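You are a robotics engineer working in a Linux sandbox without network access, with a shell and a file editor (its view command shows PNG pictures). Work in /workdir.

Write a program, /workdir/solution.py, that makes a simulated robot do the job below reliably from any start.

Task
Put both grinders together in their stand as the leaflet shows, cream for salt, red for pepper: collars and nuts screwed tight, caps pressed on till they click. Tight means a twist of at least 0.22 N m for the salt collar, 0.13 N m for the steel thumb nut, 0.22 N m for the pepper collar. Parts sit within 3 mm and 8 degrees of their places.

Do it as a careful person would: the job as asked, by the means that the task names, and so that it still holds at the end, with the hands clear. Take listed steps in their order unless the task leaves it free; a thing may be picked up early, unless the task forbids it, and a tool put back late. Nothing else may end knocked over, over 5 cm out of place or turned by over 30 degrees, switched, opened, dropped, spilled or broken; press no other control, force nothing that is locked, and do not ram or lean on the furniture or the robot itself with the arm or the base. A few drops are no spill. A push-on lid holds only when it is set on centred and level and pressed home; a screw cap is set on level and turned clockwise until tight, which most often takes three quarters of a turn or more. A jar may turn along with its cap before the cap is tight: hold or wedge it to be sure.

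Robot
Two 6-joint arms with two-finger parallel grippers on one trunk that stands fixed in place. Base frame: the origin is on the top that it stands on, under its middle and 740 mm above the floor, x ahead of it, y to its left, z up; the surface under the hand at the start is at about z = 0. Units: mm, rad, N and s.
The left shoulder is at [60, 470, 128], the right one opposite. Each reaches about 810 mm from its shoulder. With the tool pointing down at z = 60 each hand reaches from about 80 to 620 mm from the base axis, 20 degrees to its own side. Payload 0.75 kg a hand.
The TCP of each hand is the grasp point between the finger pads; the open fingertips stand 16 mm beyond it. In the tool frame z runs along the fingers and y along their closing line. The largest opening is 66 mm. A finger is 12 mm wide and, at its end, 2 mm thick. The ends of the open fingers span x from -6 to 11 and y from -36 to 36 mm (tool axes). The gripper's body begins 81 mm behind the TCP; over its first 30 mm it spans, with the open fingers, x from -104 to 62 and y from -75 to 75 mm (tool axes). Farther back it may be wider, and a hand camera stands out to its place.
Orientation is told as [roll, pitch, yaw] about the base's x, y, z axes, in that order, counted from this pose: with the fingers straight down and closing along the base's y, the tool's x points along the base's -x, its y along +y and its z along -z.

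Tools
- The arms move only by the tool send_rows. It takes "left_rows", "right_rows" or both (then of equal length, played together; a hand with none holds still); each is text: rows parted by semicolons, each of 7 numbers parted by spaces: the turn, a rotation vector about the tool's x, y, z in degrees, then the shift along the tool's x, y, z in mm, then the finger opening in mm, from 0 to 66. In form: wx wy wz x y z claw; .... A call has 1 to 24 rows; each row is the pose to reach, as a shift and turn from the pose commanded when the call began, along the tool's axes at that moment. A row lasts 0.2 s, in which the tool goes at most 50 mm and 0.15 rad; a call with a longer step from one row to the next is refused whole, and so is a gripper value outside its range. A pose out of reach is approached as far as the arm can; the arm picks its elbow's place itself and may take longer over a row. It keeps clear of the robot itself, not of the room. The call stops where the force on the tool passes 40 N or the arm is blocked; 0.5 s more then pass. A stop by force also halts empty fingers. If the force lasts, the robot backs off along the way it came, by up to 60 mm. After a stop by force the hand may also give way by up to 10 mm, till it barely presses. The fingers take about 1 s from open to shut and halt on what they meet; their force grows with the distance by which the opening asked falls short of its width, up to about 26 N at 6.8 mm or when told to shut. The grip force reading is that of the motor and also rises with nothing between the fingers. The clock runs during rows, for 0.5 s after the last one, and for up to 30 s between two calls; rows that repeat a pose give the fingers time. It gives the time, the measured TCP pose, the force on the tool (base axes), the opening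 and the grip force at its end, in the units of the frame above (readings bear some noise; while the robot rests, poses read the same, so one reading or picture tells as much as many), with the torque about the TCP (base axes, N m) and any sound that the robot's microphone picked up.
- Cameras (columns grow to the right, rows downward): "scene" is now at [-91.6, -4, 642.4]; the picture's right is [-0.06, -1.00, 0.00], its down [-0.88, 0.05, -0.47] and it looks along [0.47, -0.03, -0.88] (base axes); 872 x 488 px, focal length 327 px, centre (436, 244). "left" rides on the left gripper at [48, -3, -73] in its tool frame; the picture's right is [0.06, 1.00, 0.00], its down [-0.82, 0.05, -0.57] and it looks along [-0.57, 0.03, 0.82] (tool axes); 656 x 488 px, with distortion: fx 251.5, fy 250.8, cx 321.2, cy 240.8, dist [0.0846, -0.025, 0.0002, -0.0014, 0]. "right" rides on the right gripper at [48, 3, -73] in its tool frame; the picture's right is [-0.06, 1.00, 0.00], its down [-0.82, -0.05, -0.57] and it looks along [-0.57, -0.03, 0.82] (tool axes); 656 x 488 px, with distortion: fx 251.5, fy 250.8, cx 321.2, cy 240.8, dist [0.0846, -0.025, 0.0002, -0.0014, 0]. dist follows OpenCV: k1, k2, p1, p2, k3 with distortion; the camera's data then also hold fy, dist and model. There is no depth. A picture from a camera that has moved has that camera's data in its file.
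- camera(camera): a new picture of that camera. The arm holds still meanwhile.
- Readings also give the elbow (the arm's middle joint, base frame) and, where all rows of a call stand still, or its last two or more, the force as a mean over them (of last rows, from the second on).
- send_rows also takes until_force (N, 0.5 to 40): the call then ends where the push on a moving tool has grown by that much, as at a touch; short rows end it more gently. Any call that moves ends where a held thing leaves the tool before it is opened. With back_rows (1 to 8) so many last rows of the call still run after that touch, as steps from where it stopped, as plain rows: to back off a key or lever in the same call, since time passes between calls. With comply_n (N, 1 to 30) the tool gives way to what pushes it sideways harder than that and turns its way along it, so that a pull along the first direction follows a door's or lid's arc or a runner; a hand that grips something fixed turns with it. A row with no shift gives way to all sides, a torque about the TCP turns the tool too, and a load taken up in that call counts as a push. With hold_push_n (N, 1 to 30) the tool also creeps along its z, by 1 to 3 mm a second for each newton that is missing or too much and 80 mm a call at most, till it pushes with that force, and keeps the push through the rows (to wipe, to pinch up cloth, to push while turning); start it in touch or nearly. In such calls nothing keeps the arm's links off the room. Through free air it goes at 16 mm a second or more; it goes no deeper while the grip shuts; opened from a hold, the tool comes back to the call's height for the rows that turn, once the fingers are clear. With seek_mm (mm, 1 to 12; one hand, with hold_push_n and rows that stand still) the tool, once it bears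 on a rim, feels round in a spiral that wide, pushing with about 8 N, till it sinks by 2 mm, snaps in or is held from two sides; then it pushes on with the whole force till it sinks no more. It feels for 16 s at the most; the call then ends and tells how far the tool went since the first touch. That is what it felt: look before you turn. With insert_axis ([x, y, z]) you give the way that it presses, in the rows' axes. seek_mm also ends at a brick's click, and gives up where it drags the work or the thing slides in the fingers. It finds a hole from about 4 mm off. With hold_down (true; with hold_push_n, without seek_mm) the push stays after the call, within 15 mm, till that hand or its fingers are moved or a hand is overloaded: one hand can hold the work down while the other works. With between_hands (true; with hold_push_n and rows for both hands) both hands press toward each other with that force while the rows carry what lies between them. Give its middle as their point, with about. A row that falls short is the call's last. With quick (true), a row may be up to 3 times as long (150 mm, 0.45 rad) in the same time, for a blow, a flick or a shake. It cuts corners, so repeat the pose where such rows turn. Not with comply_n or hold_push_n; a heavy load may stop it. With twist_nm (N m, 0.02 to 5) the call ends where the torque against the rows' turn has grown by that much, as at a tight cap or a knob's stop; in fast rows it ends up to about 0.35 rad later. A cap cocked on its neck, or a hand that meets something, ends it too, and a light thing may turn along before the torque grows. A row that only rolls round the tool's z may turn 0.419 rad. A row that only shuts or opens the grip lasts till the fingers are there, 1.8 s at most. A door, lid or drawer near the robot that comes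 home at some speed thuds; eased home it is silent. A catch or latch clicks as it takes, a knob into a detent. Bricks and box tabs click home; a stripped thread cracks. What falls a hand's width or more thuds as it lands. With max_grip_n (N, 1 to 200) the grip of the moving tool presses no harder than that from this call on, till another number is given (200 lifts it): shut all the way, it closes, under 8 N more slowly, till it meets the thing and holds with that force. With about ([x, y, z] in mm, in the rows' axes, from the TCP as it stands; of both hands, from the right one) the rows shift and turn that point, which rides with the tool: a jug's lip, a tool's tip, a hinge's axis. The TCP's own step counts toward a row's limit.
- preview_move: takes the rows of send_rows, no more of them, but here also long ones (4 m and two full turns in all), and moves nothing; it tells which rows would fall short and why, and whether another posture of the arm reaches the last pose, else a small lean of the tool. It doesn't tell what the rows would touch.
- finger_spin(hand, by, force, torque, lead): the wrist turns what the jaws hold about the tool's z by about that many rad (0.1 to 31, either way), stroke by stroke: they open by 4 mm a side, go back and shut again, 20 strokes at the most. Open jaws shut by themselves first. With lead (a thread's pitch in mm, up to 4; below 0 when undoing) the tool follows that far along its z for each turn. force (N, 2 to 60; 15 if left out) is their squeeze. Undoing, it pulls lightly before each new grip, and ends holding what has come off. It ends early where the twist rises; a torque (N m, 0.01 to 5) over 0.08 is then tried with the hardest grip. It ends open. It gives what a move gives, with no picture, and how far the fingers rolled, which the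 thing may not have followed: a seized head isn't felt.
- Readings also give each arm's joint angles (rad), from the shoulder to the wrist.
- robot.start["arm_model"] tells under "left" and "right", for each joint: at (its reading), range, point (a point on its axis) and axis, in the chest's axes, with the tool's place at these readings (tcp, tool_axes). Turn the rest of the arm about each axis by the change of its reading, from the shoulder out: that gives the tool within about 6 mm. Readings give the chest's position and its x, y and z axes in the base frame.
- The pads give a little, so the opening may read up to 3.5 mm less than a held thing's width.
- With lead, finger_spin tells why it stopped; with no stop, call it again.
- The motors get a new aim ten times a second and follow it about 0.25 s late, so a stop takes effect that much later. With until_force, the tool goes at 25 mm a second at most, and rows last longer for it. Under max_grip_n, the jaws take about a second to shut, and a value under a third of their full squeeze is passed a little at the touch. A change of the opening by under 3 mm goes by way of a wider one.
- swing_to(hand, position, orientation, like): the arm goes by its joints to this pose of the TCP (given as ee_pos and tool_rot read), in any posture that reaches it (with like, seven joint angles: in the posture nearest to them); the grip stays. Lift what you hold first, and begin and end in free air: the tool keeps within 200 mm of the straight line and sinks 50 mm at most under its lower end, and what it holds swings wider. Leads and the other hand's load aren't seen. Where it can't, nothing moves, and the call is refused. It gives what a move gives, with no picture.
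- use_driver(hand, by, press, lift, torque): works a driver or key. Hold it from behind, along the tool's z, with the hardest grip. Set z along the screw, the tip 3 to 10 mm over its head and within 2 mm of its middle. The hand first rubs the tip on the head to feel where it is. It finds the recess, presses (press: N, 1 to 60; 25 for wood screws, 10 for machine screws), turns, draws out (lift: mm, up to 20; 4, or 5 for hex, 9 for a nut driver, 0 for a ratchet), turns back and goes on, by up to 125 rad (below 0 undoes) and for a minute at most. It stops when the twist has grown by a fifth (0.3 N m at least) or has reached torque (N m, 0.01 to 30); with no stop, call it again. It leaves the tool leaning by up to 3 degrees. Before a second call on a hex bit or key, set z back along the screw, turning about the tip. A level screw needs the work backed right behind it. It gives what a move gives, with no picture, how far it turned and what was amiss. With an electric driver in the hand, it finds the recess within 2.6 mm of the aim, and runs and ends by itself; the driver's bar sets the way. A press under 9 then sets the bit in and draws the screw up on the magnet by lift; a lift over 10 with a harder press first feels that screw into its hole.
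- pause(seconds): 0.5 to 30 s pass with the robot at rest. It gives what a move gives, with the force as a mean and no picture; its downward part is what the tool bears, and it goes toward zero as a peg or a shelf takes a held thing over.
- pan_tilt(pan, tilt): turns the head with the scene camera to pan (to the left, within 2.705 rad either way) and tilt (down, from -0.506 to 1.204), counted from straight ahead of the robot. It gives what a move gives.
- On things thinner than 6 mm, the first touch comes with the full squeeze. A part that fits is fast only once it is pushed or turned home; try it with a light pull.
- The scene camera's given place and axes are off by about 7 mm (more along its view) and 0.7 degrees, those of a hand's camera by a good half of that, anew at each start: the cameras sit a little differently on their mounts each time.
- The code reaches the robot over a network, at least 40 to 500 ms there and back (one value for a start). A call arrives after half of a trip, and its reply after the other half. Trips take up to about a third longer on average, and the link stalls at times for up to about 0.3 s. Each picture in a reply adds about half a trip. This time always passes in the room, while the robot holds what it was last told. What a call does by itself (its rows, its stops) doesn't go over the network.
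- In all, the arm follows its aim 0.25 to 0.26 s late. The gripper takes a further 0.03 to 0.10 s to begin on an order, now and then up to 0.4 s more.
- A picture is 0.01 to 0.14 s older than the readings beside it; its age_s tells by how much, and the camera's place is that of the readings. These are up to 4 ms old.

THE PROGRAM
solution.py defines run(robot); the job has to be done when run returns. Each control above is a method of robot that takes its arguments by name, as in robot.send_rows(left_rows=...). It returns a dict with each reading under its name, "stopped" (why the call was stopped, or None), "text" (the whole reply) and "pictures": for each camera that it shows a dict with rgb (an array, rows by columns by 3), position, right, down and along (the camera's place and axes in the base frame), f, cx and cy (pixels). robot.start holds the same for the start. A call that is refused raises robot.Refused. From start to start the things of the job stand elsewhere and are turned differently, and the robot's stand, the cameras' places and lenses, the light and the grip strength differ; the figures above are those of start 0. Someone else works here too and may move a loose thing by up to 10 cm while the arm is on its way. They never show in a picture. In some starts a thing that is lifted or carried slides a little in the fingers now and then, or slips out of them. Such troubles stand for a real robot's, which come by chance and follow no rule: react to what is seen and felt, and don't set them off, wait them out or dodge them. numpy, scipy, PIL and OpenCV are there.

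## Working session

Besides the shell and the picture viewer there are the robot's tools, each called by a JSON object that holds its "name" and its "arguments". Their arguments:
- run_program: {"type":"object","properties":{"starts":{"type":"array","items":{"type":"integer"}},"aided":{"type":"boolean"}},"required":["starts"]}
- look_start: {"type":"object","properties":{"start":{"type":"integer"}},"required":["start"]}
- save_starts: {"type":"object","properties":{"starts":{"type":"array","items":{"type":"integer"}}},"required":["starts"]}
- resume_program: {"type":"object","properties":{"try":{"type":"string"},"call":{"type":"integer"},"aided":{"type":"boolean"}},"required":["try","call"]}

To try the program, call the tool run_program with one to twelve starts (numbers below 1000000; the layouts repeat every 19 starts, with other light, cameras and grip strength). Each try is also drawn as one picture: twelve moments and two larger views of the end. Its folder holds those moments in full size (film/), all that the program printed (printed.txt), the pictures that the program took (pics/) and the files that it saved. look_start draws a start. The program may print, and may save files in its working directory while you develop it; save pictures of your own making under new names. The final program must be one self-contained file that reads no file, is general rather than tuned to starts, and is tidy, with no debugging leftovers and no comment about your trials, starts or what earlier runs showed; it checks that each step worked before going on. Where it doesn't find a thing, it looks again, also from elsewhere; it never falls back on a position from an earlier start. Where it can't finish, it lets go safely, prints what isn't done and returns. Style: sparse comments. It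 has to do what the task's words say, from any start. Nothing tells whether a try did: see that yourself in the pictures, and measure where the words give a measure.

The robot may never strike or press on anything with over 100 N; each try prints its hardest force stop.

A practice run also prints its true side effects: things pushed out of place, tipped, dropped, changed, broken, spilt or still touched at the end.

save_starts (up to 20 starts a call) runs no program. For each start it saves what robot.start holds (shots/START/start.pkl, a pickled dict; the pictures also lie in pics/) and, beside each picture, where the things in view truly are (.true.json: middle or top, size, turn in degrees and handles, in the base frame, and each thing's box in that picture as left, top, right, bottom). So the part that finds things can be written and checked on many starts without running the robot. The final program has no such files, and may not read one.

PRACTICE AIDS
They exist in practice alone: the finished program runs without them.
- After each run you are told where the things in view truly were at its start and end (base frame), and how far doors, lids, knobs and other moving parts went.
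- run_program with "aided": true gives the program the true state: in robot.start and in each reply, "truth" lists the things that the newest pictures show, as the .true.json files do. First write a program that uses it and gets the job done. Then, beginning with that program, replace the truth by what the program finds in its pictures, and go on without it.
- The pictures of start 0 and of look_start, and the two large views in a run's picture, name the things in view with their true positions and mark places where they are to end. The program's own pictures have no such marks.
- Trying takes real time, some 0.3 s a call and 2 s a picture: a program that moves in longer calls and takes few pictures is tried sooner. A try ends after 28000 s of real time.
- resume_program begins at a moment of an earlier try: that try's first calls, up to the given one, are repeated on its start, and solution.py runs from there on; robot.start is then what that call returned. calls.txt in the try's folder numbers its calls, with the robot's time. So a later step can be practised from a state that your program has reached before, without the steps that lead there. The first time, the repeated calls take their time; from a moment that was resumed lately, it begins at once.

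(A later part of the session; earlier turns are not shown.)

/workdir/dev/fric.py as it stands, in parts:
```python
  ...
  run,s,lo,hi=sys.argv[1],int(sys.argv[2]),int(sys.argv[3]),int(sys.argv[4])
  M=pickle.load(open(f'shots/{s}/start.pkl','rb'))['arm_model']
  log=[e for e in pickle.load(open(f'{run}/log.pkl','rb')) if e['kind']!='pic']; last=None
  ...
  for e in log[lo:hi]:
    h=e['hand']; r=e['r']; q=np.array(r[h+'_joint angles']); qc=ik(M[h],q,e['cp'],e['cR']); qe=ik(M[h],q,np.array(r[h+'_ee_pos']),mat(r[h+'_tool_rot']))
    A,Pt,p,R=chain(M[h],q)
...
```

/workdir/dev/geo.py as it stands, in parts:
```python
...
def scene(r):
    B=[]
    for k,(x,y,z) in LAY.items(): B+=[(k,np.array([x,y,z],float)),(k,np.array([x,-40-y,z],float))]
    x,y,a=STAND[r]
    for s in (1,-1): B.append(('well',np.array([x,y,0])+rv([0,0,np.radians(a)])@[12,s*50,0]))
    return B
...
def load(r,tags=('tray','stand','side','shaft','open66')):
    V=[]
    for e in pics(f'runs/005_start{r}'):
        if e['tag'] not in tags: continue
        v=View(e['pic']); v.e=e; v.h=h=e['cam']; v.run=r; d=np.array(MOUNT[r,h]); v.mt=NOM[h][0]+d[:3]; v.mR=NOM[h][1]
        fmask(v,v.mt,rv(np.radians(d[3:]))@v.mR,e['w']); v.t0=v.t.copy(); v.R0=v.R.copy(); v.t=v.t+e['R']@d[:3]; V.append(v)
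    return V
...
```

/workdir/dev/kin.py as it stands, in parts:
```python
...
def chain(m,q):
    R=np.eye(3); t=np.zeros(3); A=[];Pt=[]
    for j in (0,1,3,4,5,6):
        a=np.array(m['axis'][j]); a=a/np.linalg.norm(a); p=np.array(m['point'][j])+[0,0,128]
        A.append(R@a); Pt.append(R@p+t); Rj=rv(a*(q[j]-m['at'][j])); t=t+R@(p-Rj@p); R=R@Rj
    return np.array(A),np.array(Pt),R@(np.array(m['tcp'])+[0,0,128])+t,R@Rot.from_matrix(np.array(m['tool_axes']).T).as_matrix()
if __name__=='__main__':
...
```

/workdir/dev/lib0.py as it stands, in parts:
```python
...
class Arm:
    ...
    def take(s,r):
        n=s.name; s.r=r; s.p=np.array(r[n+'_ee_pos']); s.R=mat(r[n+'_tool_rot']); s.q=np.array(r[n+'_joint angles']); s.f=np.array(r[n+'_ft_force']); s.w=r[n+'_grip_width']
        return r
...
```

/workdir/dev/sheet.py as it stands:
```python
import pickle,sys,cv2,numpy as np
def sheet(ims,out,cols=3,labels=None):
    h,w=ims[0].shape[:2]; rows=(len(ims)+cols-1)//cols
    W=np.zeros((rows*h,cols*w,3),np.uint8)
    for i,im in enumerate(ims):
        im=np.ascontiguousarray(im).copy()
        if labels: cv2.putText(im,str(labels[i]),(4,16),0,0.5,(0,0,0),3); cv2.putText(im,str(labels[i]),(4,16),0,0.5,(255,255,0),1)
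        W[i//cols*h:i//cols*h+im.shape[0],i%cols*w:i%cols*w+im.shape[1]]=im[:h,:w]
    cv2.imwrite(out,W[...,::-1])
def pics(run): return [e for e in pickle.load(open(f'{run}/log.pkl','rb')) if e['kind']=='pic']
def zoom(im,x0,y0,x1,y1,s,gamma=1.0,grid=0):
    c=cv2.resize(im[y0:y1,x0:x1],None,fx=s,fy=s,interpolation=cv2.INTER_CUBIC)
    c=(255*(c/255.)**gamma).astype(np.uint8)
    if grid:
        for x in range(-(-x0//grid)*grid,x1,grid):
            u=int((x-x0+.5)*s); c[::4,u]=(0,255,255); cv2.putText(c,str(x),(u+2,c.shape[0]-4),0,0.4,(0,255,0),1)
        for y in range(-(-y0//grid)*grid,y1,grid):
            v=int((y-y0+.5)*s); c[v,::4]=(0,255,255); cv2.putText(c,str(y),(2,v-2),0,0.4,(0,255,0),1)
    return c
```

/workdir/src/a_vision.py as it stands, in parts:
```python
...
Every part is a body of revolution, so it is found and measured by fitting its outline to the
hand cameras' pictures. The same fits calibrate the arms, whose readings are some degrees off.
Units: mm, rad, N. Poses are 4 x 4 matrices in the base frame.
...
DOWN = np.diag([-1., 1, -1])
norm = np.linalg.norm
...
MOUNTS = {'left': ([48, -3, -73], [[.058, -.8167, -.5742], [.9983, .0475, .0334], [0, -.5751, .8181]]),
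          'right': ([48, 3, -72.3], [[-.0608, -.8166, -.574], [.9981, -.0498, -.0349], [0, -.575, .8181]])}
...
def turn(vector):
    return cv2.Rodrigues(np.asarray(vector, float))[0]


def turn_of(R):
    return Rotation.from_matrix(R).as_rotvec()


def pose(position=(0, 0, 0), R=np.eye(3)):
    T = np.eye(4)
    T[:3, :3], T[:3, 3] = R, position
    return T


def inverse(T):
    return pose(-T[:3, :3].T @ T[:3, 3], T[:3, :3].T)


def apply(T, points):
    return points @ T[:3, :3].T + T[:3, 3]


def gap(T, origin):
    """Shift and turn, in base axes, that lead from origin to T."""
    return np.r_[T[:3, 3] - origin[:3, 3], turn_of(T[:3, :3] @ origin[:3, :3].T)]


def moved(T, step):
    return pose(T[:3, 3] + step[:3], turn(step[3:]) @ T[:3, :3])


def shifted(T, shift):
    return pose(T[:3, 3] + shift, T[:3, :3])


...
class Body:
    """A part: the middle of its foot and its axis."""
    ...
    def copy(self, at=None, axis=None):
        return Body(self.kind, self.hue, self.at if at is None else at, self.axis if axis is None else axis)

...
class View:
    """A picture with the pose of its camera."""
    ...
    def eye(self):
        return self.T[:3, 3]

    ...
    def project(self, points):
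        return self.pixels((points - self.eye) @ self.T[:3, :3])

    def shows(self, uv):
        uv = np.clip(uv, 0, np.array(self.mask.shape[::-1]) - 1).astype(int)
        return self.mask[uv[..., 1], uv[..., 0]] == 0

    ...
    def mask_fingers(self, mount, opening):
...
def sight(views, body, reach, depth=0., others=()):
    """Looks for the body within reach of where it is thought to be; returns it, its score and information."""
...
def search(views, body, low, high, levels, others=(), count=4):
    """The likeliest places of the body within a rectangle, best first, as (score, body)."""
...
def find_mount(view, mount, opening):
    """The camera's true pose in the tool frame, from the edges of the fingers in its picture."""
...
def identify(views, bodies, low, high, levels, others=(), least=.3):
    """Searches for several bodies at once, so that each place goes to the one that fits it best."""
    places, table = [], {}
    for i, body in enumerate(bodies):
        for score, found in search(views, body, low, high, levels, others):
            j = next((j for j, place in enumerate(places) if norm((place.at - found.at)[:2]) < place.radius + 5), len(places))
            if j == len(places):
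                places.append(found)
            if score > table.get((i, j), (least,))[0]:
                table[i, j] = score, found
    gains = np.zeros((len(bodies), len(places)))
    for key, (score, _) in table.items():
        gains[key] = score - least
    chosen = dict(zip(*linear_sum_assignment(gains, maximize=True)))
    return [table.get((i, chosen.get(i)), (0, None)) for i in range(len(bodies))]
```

View /workdir/pics/a.png

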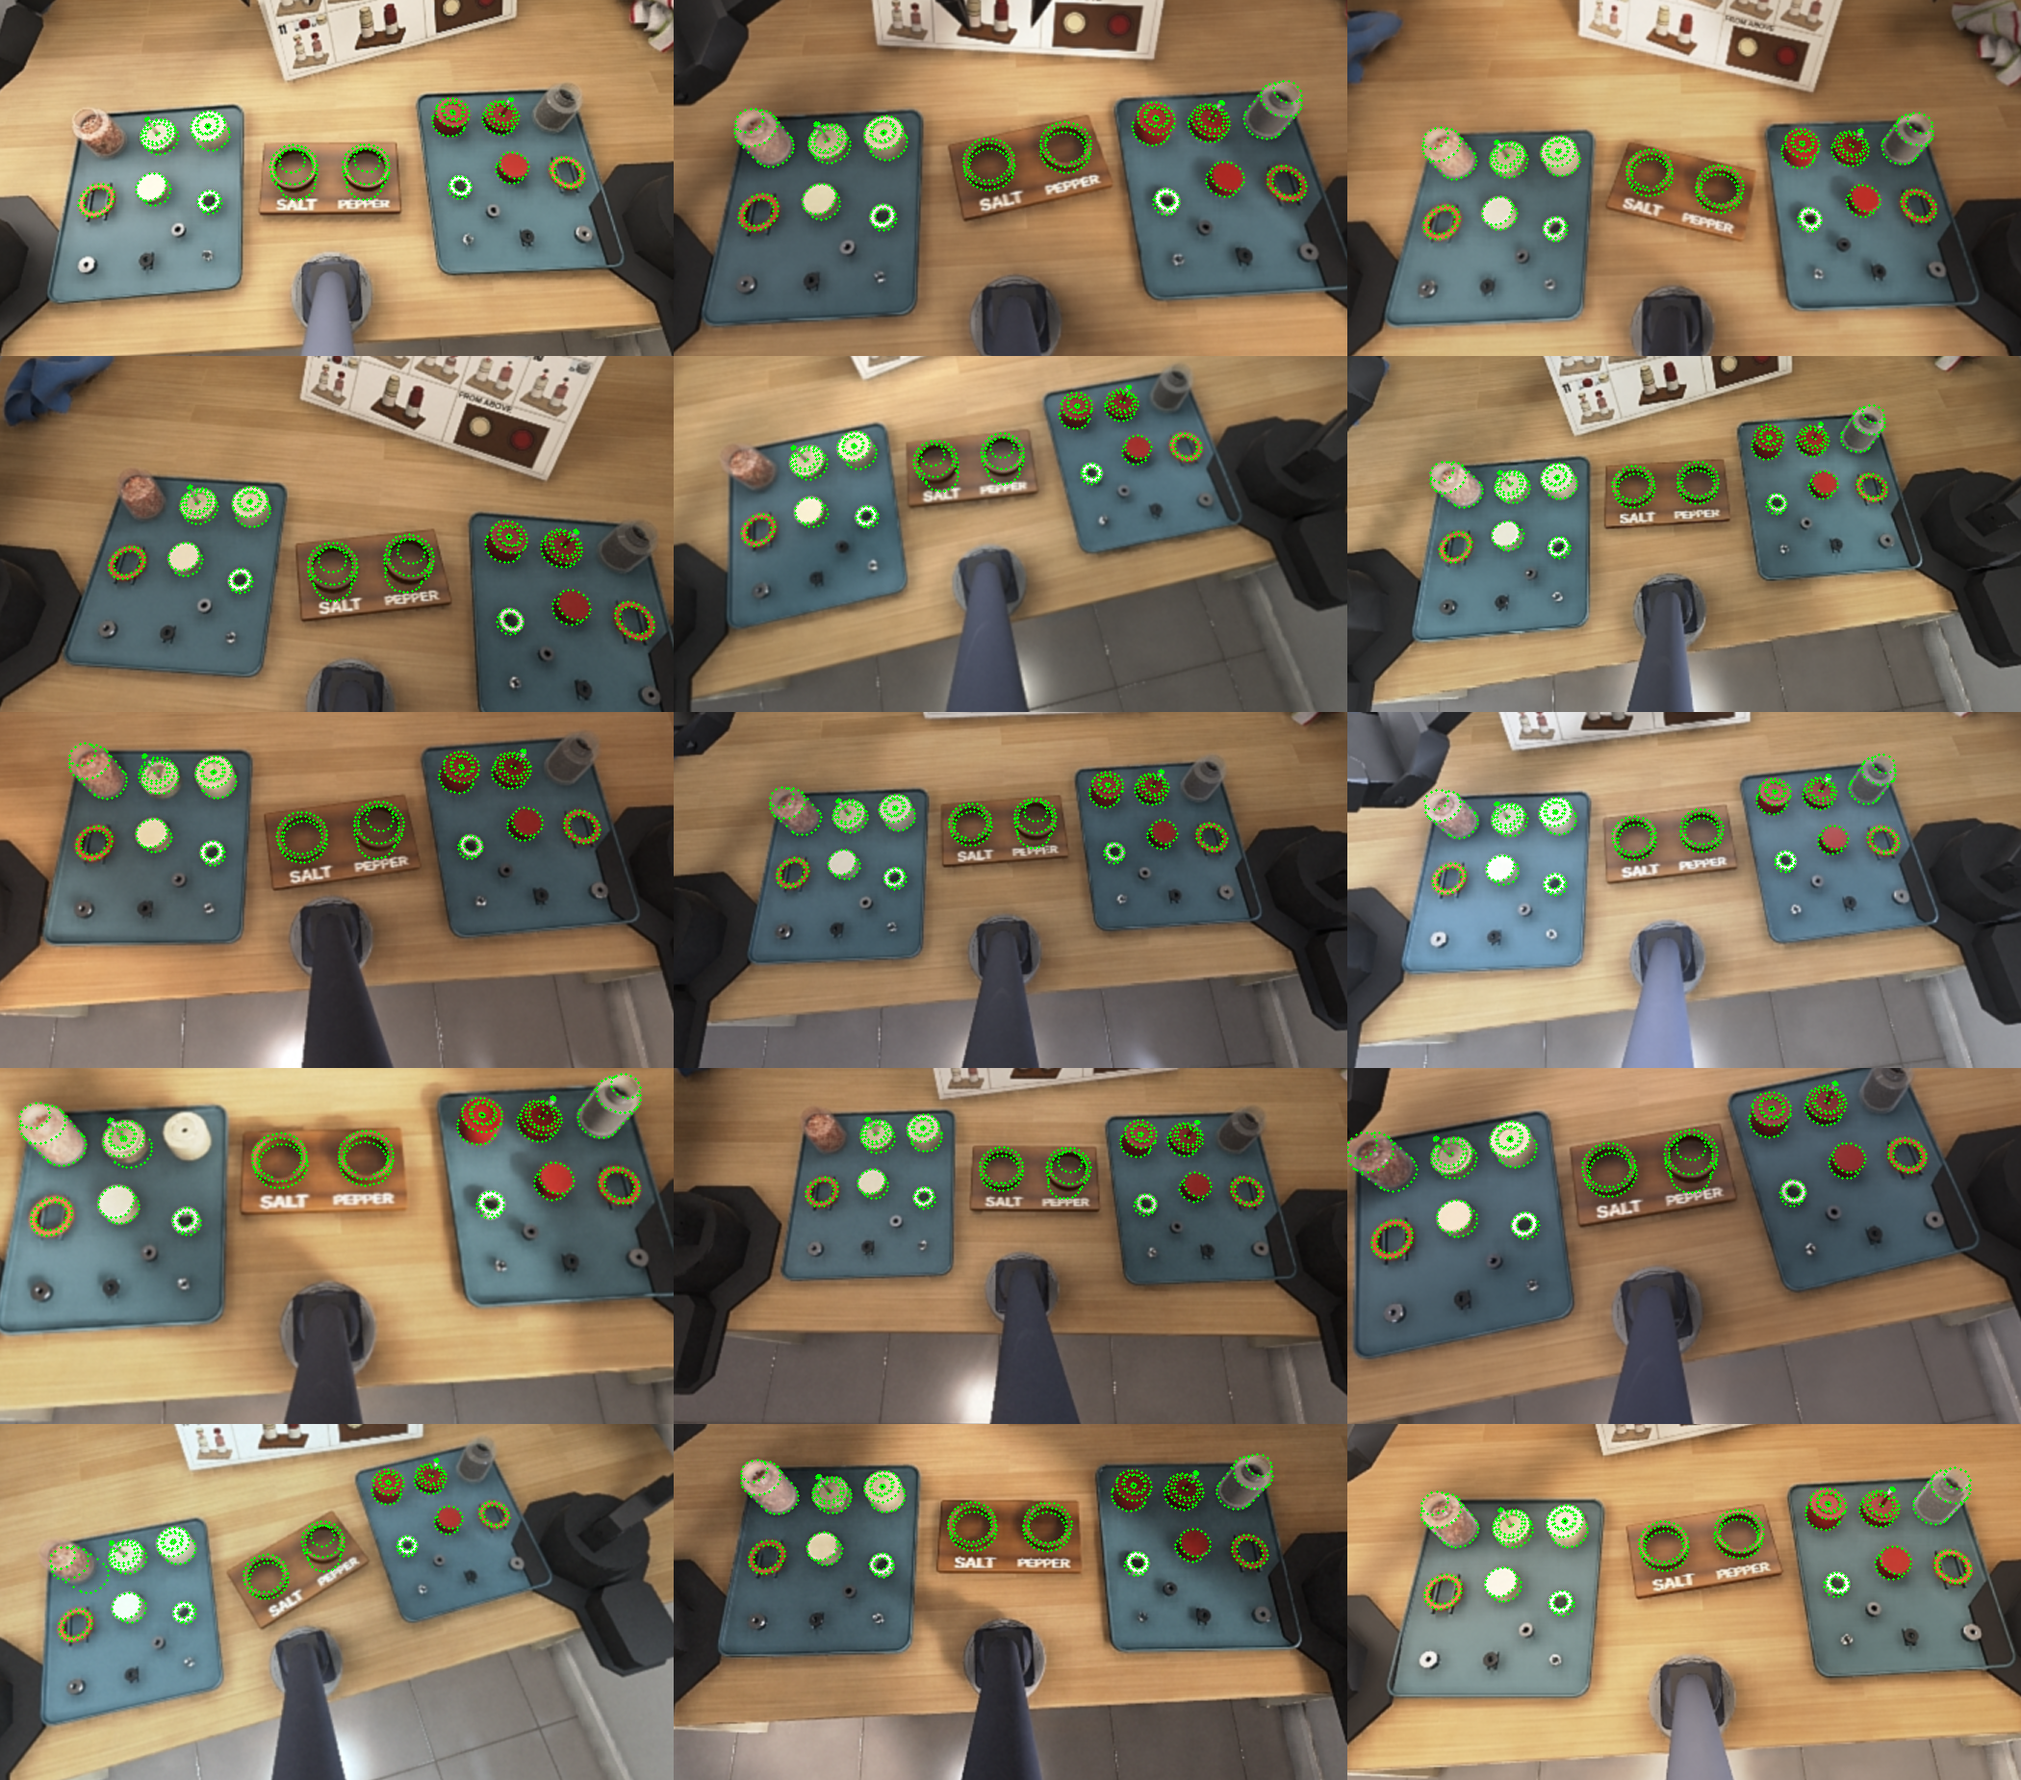

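```bash
cd /workdir && python3 - <<'E'
import re
s=open('src/a_vision.py').read()
s=s.replace("< place.radius + 5), len(places))","< .8 * (place.radius + found.radius)), len(places))")
open('src/a_vision.py','w').write(s)
E
cat > src/b_arm.py <<'E'


class Failed(Exception):
    """A step could not be done."""


def upright(position, yaw=0.):
    return pose(position, turn(Z * yaw) @ DOWN)


def yaw_of(T):
    return float(np.arctan2(-T[1, 0], -T[0, 0]))


class Arm:
    """One arm, moved in true coordinates."""

    JOINTS = [0, 1, 3, 4, 5, 6]
    PLAY = np.array([3, 10, 9, 2.5, 4, 3]) * 1e-3     # a joint trails its command by this much
    SLACK = np.array([3, 4, 1, .7, .7, 5]) * 1e-3     # least move worth turning a joint round for
    GIVE = np.array([0, 2.5, 2.5, 10, 0, 0]) * 1e-3   # rad per N m
    # Spread of the errors: joint zeros, bending, tool shift and turn, base shift.
    DOUBT = np.r_[.015, [.03] * 5, .003, .003, .02, .02, [.7] * 3, [.005] * 3, [1.5] * 3]

    def __init__(self, robot, name):
        self.robot, self.name, self.side = robot, name, 1 if name == 'left' else -1
        model, chest = robot.start['arm_model'][name], np.array(robot.start['chest position'])
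        self.zero = np.array(model['at'])[self.JOINTS]
        self.limits = np.array(model['range'])[self.JOINTS]
        self.axes = np.array([axis / norm(axis) for axis in np.array(model['axis'])[self.JOINTS]])
        self.points = np.array(model['point'])[self.JOINTS] + chest
        self.rest = pose(model['tcp'] + chest, Rotation.from_matrix(np.array(model['tool_axes']).T).as_matrix())
        self.given_mount = self.mount = pose(MOUNTS[name][0], Rotation.from_matrix(MOUNTS[name][1]).as_matrix())
        self.error = np.zeros(len(self.DOUBT))
        self.bias = np.zeros((2, 6))
        self.way = np.ones(6)
        self.opening = 66.
        self.held = None
        self.read(robot.start)
        self.command = self.q.copy()

    def chain(self, q):
        """Joint axes, points on them and the tool's pose at these joint angles."""
        T, axes, points = np.eye(4), [], []
        for axis, point, angle in zip(self.axes, self.points, q - self.zero):
            axes.append(T[:3, :3] @ axis)
            points.append(apply(T, point))
            R = turn(axis * angle)
            T = T @ pose(point - R @ point, R)
        return np.array(axes), np.array(points), T @ self.rest

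    def jacobian(self, q, at):
        axes, points, _ = self.chain(q)
        return np.r_[np.cross(axes, at - points).T, axes.T]

    def moments(self, q):
        """Rough moment of the arm's weight about each joint, in N m."""
        axes, points, T = self.chain(q)
        masses = np.array([(points[1] + points[2]) / 2, (points[2] + points[4]) / 2, .55 * points[4] + .45 * T[:3, 3]])
        weights = np.array([[0, 0, 0], [8, 7, 9], [0, 7, 9], [0, 0, 9], [0, 0, 9], [0, 0, 0]]) * 1e-3
        return (np.cross(masses - points[:, None], -Z) * axes[:, None] * weights[..., None]).sum((1, 2))

    def true(self, q):
        """Where the tool truly is when the joints read q."""
        e = self.error
        T = self.chain(q + e[:6] + np.r_[0, e[6:10], 0] * self.moments(q))[2]
        return shifted(T @ pose(e[10:13], turn(e[13:16])), e[16:])

    def joints(self, reading):
        q = self.angles.copy()
        for _ in range(3):
            T = self.chain(q)[2]
            q += np.linalg.solve(self.jacobian(q, T[:3, 3]), gap(reading, T))
        return q

    def solve(self, goal, q, free=np.ones(6, bool), rounds=2):
        """Joint readings that bring the fingertips to the goal; with joints kept still, the tool leans a little."""
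        q, tips, weights = q.copy(), pose((3, 0, 12)), np.array([1, 1, 1, 10, 10, 10])
        for _ in range(rounds):
            T = self.true(q) @ tips
            J = self.jacobian(q, T[:3, 3])[:, free]
            q[free] += np.clip(np.linalg.lstsq(J * weights[:, None], gap(goal @ tips, T) * weights, rcond=None)[0], -.5, .5)
        return q

    def read(self, reply):
        self.angles = np.array(reply[self.name + '_joint angles'])[self.JOINTS]
        R = Rotation.from_euler('xyz', reply[self.name + '_tool_rot']).as_matrix() @ DOWN
        self.q = self.joints(pose(reply[self.name + '_ee_pos'], R))
        self.width = reply[self.name + '_grip_width']
        self.force = np.array(reply[self.name + '_ft_force'])
        self.torque = np.array(reply[self.name + '_torque'])
        return reply

    @property
    def T(self):
        return self.true(self.q)

    def look(self):
        view = View(self.robot.camera(camera=self.name)['pictures'][self.name])
        self.q = view.q = self.joints(view.given @ inverse(self.given_mount))
        view.arm = self
        view.mask_fingers(self.mount, self.width)
        view.T = self.T @ self.mount
        return view

    def lag(self, q, way):
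        return self.GIVE * self.moments(q) - self.PLAY * way + np.where(way > 0, self.bias[0], self.bias[1])

    def send(self, commands, **options):
        """Plays joint commands as rows."""
        for first in range(0, len(commands), 24):
            origin, rows = inverse(self.chain(self.command)[2]), []
            for self.command in commands[first:first + 24]:
                step = origin @ self.chain(self.command)[2]
                rows.append(' '.join(f'{v:.4f}' for v in (*np.degrees(turn_of(step[:3, :3])), *step[:3, 3], self.opening)))
            reply = self.read(self.robot.send_rows(**{self.name + '_rows': '; '.join(rows)}, **options))
            if reply['stopped']:
                self.command = self.q - self.lag(self.q, self.way)
                break
        return reply

    def go(self, *goals, step=34., learn=True, **options):
        """Moves along straight lines through these poses, leading each joint by its play."""
        T, q, path = self.T, self.q, []
        for goal in goals:
            way = gap(goal, T)
            n = int(np.ceil(max(norm(way[:3]) / step, norm(way[3:]) / .115, 1e-6)))
            shares = list(np.arange(1, n + 1) / n)
            free = np.ones(6, bool)
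            if goal is goals[-1]:
                if norm(way[:3]) > 8 * n:
                    shares[-1:] = 1 - .4 / n, 1 - .12 / n, 1
                free[:2] = abs(self.solve(goal, q) - q)[:2] > self.SLACK[:2]
            for share in shares:
                q = self.solve(moved(T, share * way), q, free)
                path.append(q)
            T = goal
        stands, command, commands = self.q, self.command, []
        for q in path:
            turns = abs(q - stands) > np.where((q - stands) * self.way > 0, 3e-4, self.SLACK)
            self.way = np.where(turns, np.sign(q - stands), self.way)
            stands = np.where(turns, q, stands)
            command = np.where(turns, q - self.lag(q, self.way), command)
            commands.append(command)
        before = self.q
        reply = self.send(commands, **options)
        if learn and not reply['stopped']:
            miss = np.clip(self.q - stands, -.008, .008) * (abs(stands - before) > .002)
            self.bias += miss * np.where([self.way > 0, self.way < 0], .4, .1)
        return reply

    def settle(self, goal, within=.5, tries=3):
        """Corrects until the tool stands at the goal."""
        for _ in range(tries):
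            if norm(gap(goal, self.T)[:3] * [1, 1, .7]) < within:
                break
            self.go(goal)

    def swing(self, goal):
        """Goes by the joints, which also tells the exact command again."""
        q = self.solve(goal, self.q, rounds=10)
        self.way = np.where(q > self.q, 1., -1.)
        self.command = q - self.lag(q, self.way)
        T = self.chain(self.command)[2]
        self.read(self.robot.swing_to(hand=self.name, position=T[:3, 3].tolist(),
                                      orientation=Rotation.from_matrix(T[:3, :3] @ DOWN).as_euler('xyz').tolist()))

    def grip(self, opening, **options):
        self.opening = float(np.clip(opening, 0, 66))
        return self.send([self.command], **options)

    def reaches(self, *goals):
        origin, rows, q = inverse(self.chain(self.command)[2]), [], self.q
        for goal in goals:
            q = self.solve(goal, q, rounds=8)
            if norm(gap(goal, self.true(q))[:3]) > 1 or (q < self.limits[:, 0] + .03).any() or (q > self.limits[:, 1] - .03).any():
                return None
            step = origin @ self.chain(q)[2]
            rows.append(' '.join(f'{v:.3f}' for v in (*np.degrees(turn_of(step[:3, :3])), *step[:3, 3], self.opening)))
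        return self.robot.preview_move(**{self.name + '_rows': '; '.join(rows)})


def calibrate(arms, views, marks):
    """Fits the arms' errors and the landmarks' places to what the views show."""
    n = len(Arm.DOUBT)
    first = np.array([mark.at[:2] for mark in marks]).ravel()
    prior = 1 / np.r_[np.tile(Arm.DOUBT, len(arms)), [12.] * len(first)] ** 2
    for reach, depth in ((36, 14), (8, 3), (3, 1.5), (2, 1)):
        sightings = []
        for view in views:
            for i, mark in enumerate(marks):
                middle = mark.point(mark.height / 2)
                if norm(middle - view.eye) < 340 and view.shows(view.project(middle)):
                    seen, score, information = sight([view], mark, reach, depth, [m for m in marks if m is not mark])
                    if score > .4:
                        R, ray = view.T[:3, :3], (middle - view.eye) / norm(middle - view.eye)
                        spread = np.linalg.inv(information + 1e-3 * np.eye(3)) + .04 * np.eye(3) + 2 * np.outer(ray, ray)
                        sightings.append((view, i, apply(inverse(view.T), seen.point(mark.height / 2)), R.T @ np.linalg.inv(spread) @ R))
        for scale in (100, 30, 10, 5, 3, 3)[0 if depth > 3 else 2:]:
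            state = np.r_[np.concatenate([arm.error for arm in arms]), np.array([mark.at[:2] for mark in marks]).ravel() - first]
            H, b, misses = np.diag(prior), -prior * state, []
            for view, i, local, weight in sightings:
                arm, point, R = view.arm, apply(view.T, local), view.T[:3, :3]
                tool, J, k = view.T @ inverse(arm.mount), arm.jacobian(view.q, point)[:3], arms.index(arm) * n
                A = np.zeros((3, len(prior)))
                A[:, k:k + n] = np.c_[J, J[:, 1:5] * arm.moments(view.q)[1:5], tool[:3, :3],
                                      np.cross(tool[:3, :3].T, point - tool[:3, 3]).T, np.eye(3)]
                A[:2, len(arms) * n + 2 * i:][:, :2] = -np.eye(2)
                miss, W = marks[i].point(marks[i].height / 2) - point, R @ weight @ R.T
                misses.append(np.sqrt(miss @ W @ miss))
                W = W / (1 + (misses[-1] / scale) ** 2)
                H, b = H + A.T @ W @ A, b + A.T @ W @ miss
            step = np.linalg.solve(H, b)
            for k, arm in enumerate(arms):
                arm.error = arm.error + step[k * n:k * n + n]
            for mark, shift in zip(marks, step[len(arms) * n:].reshape(-1, 2)):
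                mark.at[:2] += shift
            for view in views:
                view.T = view.arm.true(view.q) @ view.arm.mount
    return [[miss for miss, sighting in zip(misses, sightings) if sighting[0].arm is arm] for arm in arms]
E
cat > /tmp/a.py <<'E'
import sys; sys.path.insert(0,'dev')
from tv import *
exec(open('src/b_arm.py').read())
import geo
class Rb: pass
V0=[v for r in (9,1,17) for v in geo.load(r)]
poses,_,B2=pickle.load(open('dev/poses2.pkl','rb'))
for v,p in zip(V0,poses): v.pose=p
for r in (9,1,17):
    rb=Rb(); rb.start=pickle.load(open(f'shots/{r}/start.pkl','rb')); arms=[Arm(rb,'left'),Arm(rb,'right')]
    P=pics(f'runs/005_start{r}'); t=time.time(); sv=View(P[0]['pic'])
    wells=[b.copy(b.at*[1,1,0]) for _,b in search([sv],Body('well','wood'),(50,-200),(350,200),[0])[:2]]; marks=list(wells)
    for sd in (1,-1):
        bs=[Body(k,{'seal':'orange','ring':'grey'}.get(k,'cream' if sd>0 else 'red')) for k in ('collar','head','seal','cap','ring')]
        marks+=[b.copy([*b.at[:2],11 if b.kind=='seal' else 4]) for sc,b in identify([sv],bs,(0,40 if sd>0 else -440),(350,420 if sd>0 else -60),[4],wells) if b]
    def mk(a,e):
        rb.camera=lambda camera:{'pictures':{camera:e['pic']}}; a.angles=e['q'][a.JOINTS]; a.width=e['w']; return a.look()
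    views=[]
    for a in arms:
        E=[e for e in P if e['cam']==a.name]; a.mount,q=find_mount(View(E[0]['pic']),a.given_mount,66)
        views+=[mk(a,e) for e in [e for e in E if e['tag']=='tray'][:5]+[e for e in E if e['tag']=='stand'][:3]]
    t1=time.time(); m=calibrate(arms,views,marks); print(r,len(marks),[(len(x),np.median(x).round(2),np.max(x).round(1)) for x in m],round(t1-t,1),round(time.time()-t1,1))
    for a in arms:
        D=[]
        for v0 in V0:
            if v0.run==r and v0.h==a.name and v0.pose[2]>.7:
                v=mk(a,v0.e); D.append(gap(v.T,pose(v0.pose[0],v0.pose[1]))*[1,1,1,57,57,57])
        print('  ',np.degrees(a.error[:6]),np.median(D,0),np.median(abs(D-np.median(D,0)),0)*1.48)
    for a in arms:
        t=time.time(); vs=[v for v in views if v.arm is a][:5]; sd=a.side
        bs=[Body(k,{'jar':'salt' if sd>0 else 'pepper'}.get(k,'grey')) for k in ('jar','cone','nut','washer','spring')]
        out=[]
        for b0,(sc,b) in zip(bs,identify(vs,bs,(0,80 if sd>0 else -440),(330,400 if sd>0 else -100),[4,11],marks)):
            tr=[p for k,p in geo.scene(r) if k==b0.kind and (p[1]>0)==(sd>0)][0]; out.append(f'{b0.kind} {sc:.2f} {b.at-tr if b else None}')
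        print('  ',*out,round(time.time()-t,1))
E
python3 /tmp/a.py
```

```text
9 12 [(31, np.float64(0.56), np.float64(1.6)), (34, np.float64(0.46), np.float64(1.1))] 3.1 7.8
   [ 0.18 -0.6  -0.04 -0.39 -1.18  1.68] [ 2.19  1.81 -0.81  0.01 -0.21  0.  ] [0.36 0.36 0.38 0.12 0.11 0.03]
   [-0.48 -0.12  0.34  1.4  -0.88 -0.23] [ 2.41  2.03 -0.4  -0.03 -0.18 -0.02] [0.31 0.21 0.24 0.07 0.07 0.03]
   jar 0.63 [ 2.99  2.   -0.99] cone 0.83 [ 2.88  1.63 -0.36] nut 0.64 [3.39 0.16 2.18] washer 0.73 [ 2.89  1.51 -0.75] spring 0.57 [ 2.79  1.55 -0.26] 4.9
   jar 0.80 [2.48 2.11 0.34] cone 0.76 [2.81 2.03 0.13] nut 0.71 [2.85 4.89 4.5 ] washer 0.73 [2.61 1.87 0.03] spring 0.57 [ 2.9   1.47 -0.15] 5.4
1 12 [(33, np.float64(0.77), np.float64(1.6)), (37, np.float64(0.81), np.float64(2.6))] 2.7 6.4
   [-1.64 -0.57  0.12  4.94 -0.77 -1.5 ] [ 2.08 -2.85 -0.54  0.14 -0.11 -0.  ] [0.32 0.52 0.34 0.11 0.06 0.04]
   [-0.57  0.11 -0.5   1.33 -0.11  1.9 ] [ 1.54 -2.11  0.15  0.05 -0.13 -0.04] [0.51 0.39 0.23 0.05 0.08 0.04]
   jar 0.77 [ 2.82 -2.21 -0.45] cone 0.88 [ 2.51 -2.64 -0.36] nut 0.69 [ 2.75 -3.42  0.79] washer 0.78 [ 2.45 -2.53 -0.64] spring 0.60 [ 2.53 -2.82 -0.32] 5.6
   jar 0.78 [ 2.   -2.79  0.13] cone 0.77 [ 1.73 -2.42 -0.15] nut 0.74 [ 1.2  -1.57  1.2 ] washer 0.74 [ 1.33 -2.66 -0.54] spring 0.53 [ 0.91 -1.73 -3.06] 6.5
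17 12 [(29, np.float64(0.85), np.float64(4.2)), (31, np.float64(0.89), np.float64(3.1))] 2.7 5.1
   [-1.19 -0.5   0.49  2.37  0.17 -0.87] [ 0.01  0.82 -1.02 -0.08  0.31  0.36] [1.31 0.45 0.49 0.11 0.1  0.05]
   [-0.34 -0.23  0.53  1.99 -1.91 -2.62] [ 1.51  0.26 -0.17  0.06  0.14  0.26] [0.45 0.38 0.3  0.08 0.1  0.04]
   jar 0.61 [-0.79  0.91 -1.2 ] cone 0.88 [-0.4   0.02  0.1 ] nut 0.72 [-0.92 -1.48  0.16] washer 0.73 [-0.47 -0.66  0.42] spring 0.55 [-0.32 -0.16 -0.09] 5.0
   jar 0.62 [1.63 0.99 0.25] cone 0.83 [1.07 0.29 0.28] nut 0.75 [1.41 0.75 0.96] washer 0.68 [ 1.15 -0.11  0.72] spring 0.60 [ 0.65 -0.26  0.28] 5.3
```

```bash
cd /workdir && grep -n -i -A3 "preview" dev/e1.py | head -20; grep -i -m6 -E "short|reach" runs/004_start9/printed.txt | cut -c1-400; python3 - <<'E'
import sys; sys.path.insert(0,'dev')
from sheet import *
P=pics('runs/004_start9'); print([(e['cam'],e['tag']) for e in P])
sheet([zoom(e['pic']['rgb'],160,0,490,250,2) for e in P[:9]],'pics/a.png',3)
E
```

```text
13:            r=robot.preview_move(right_rows=' '.join(f'{v:.2f}' for v in list(w)+list(d)+[40]))
14-            print(tgt,yaw,r['text'])
15-        # friction
16-        L.swing([180,30,220],mat([0,0,-1.2]))
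[65, -358, 25] 0 right hand would fall short: row 1 (row 1: the arm would meet the robot's body; short by 91.0 mm and 0.0 rad; no clear posture reaches the last pose from here)
[65, -358, 25] 45 right hand would fall short: row 1 (row 1: the arm would meet the robot's body; short by 82.0 mm and 0.227 rad; no clear posture reaches the last pose from here)
[65, -358, 25] 90 right hand would fall short: row 1 (row 1: the arm would meet the robot's body; short by 38.0 mm and 0.209 rad; no clear posture reaches the last pose from here)
[65, -358, 25] 135 right hand would fall short: row 1 (row 1: the arm would meet the robot's body; short by 70.0 mm and 0.576 rad; no clear posture reaches the last pose from here)
[65, -358, 25] -45 right hand would fall short: row 1 (row 1: the arm would meet the robot's body; short by 88.0 mm and 0.244 rad; no clear posture reaches the last pose from here)
[65, -358, 25] -90 right hand would fall short: row 1 (row 1: the arm would meet the robot's body; short by 74.0 mm and 0.401 rad; no clear posture reaches the last pose from here)
[('left', 'jar'), ('left', 'collar'), ('left', 'head'), ('left', 'ring'), ('left', 'cap'), ('left', 'seal'), ('left', 'cone'), ('left', 'spring'), ('left', 'washer'), ('left', 'stand'), ('left', 'stand')]
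```

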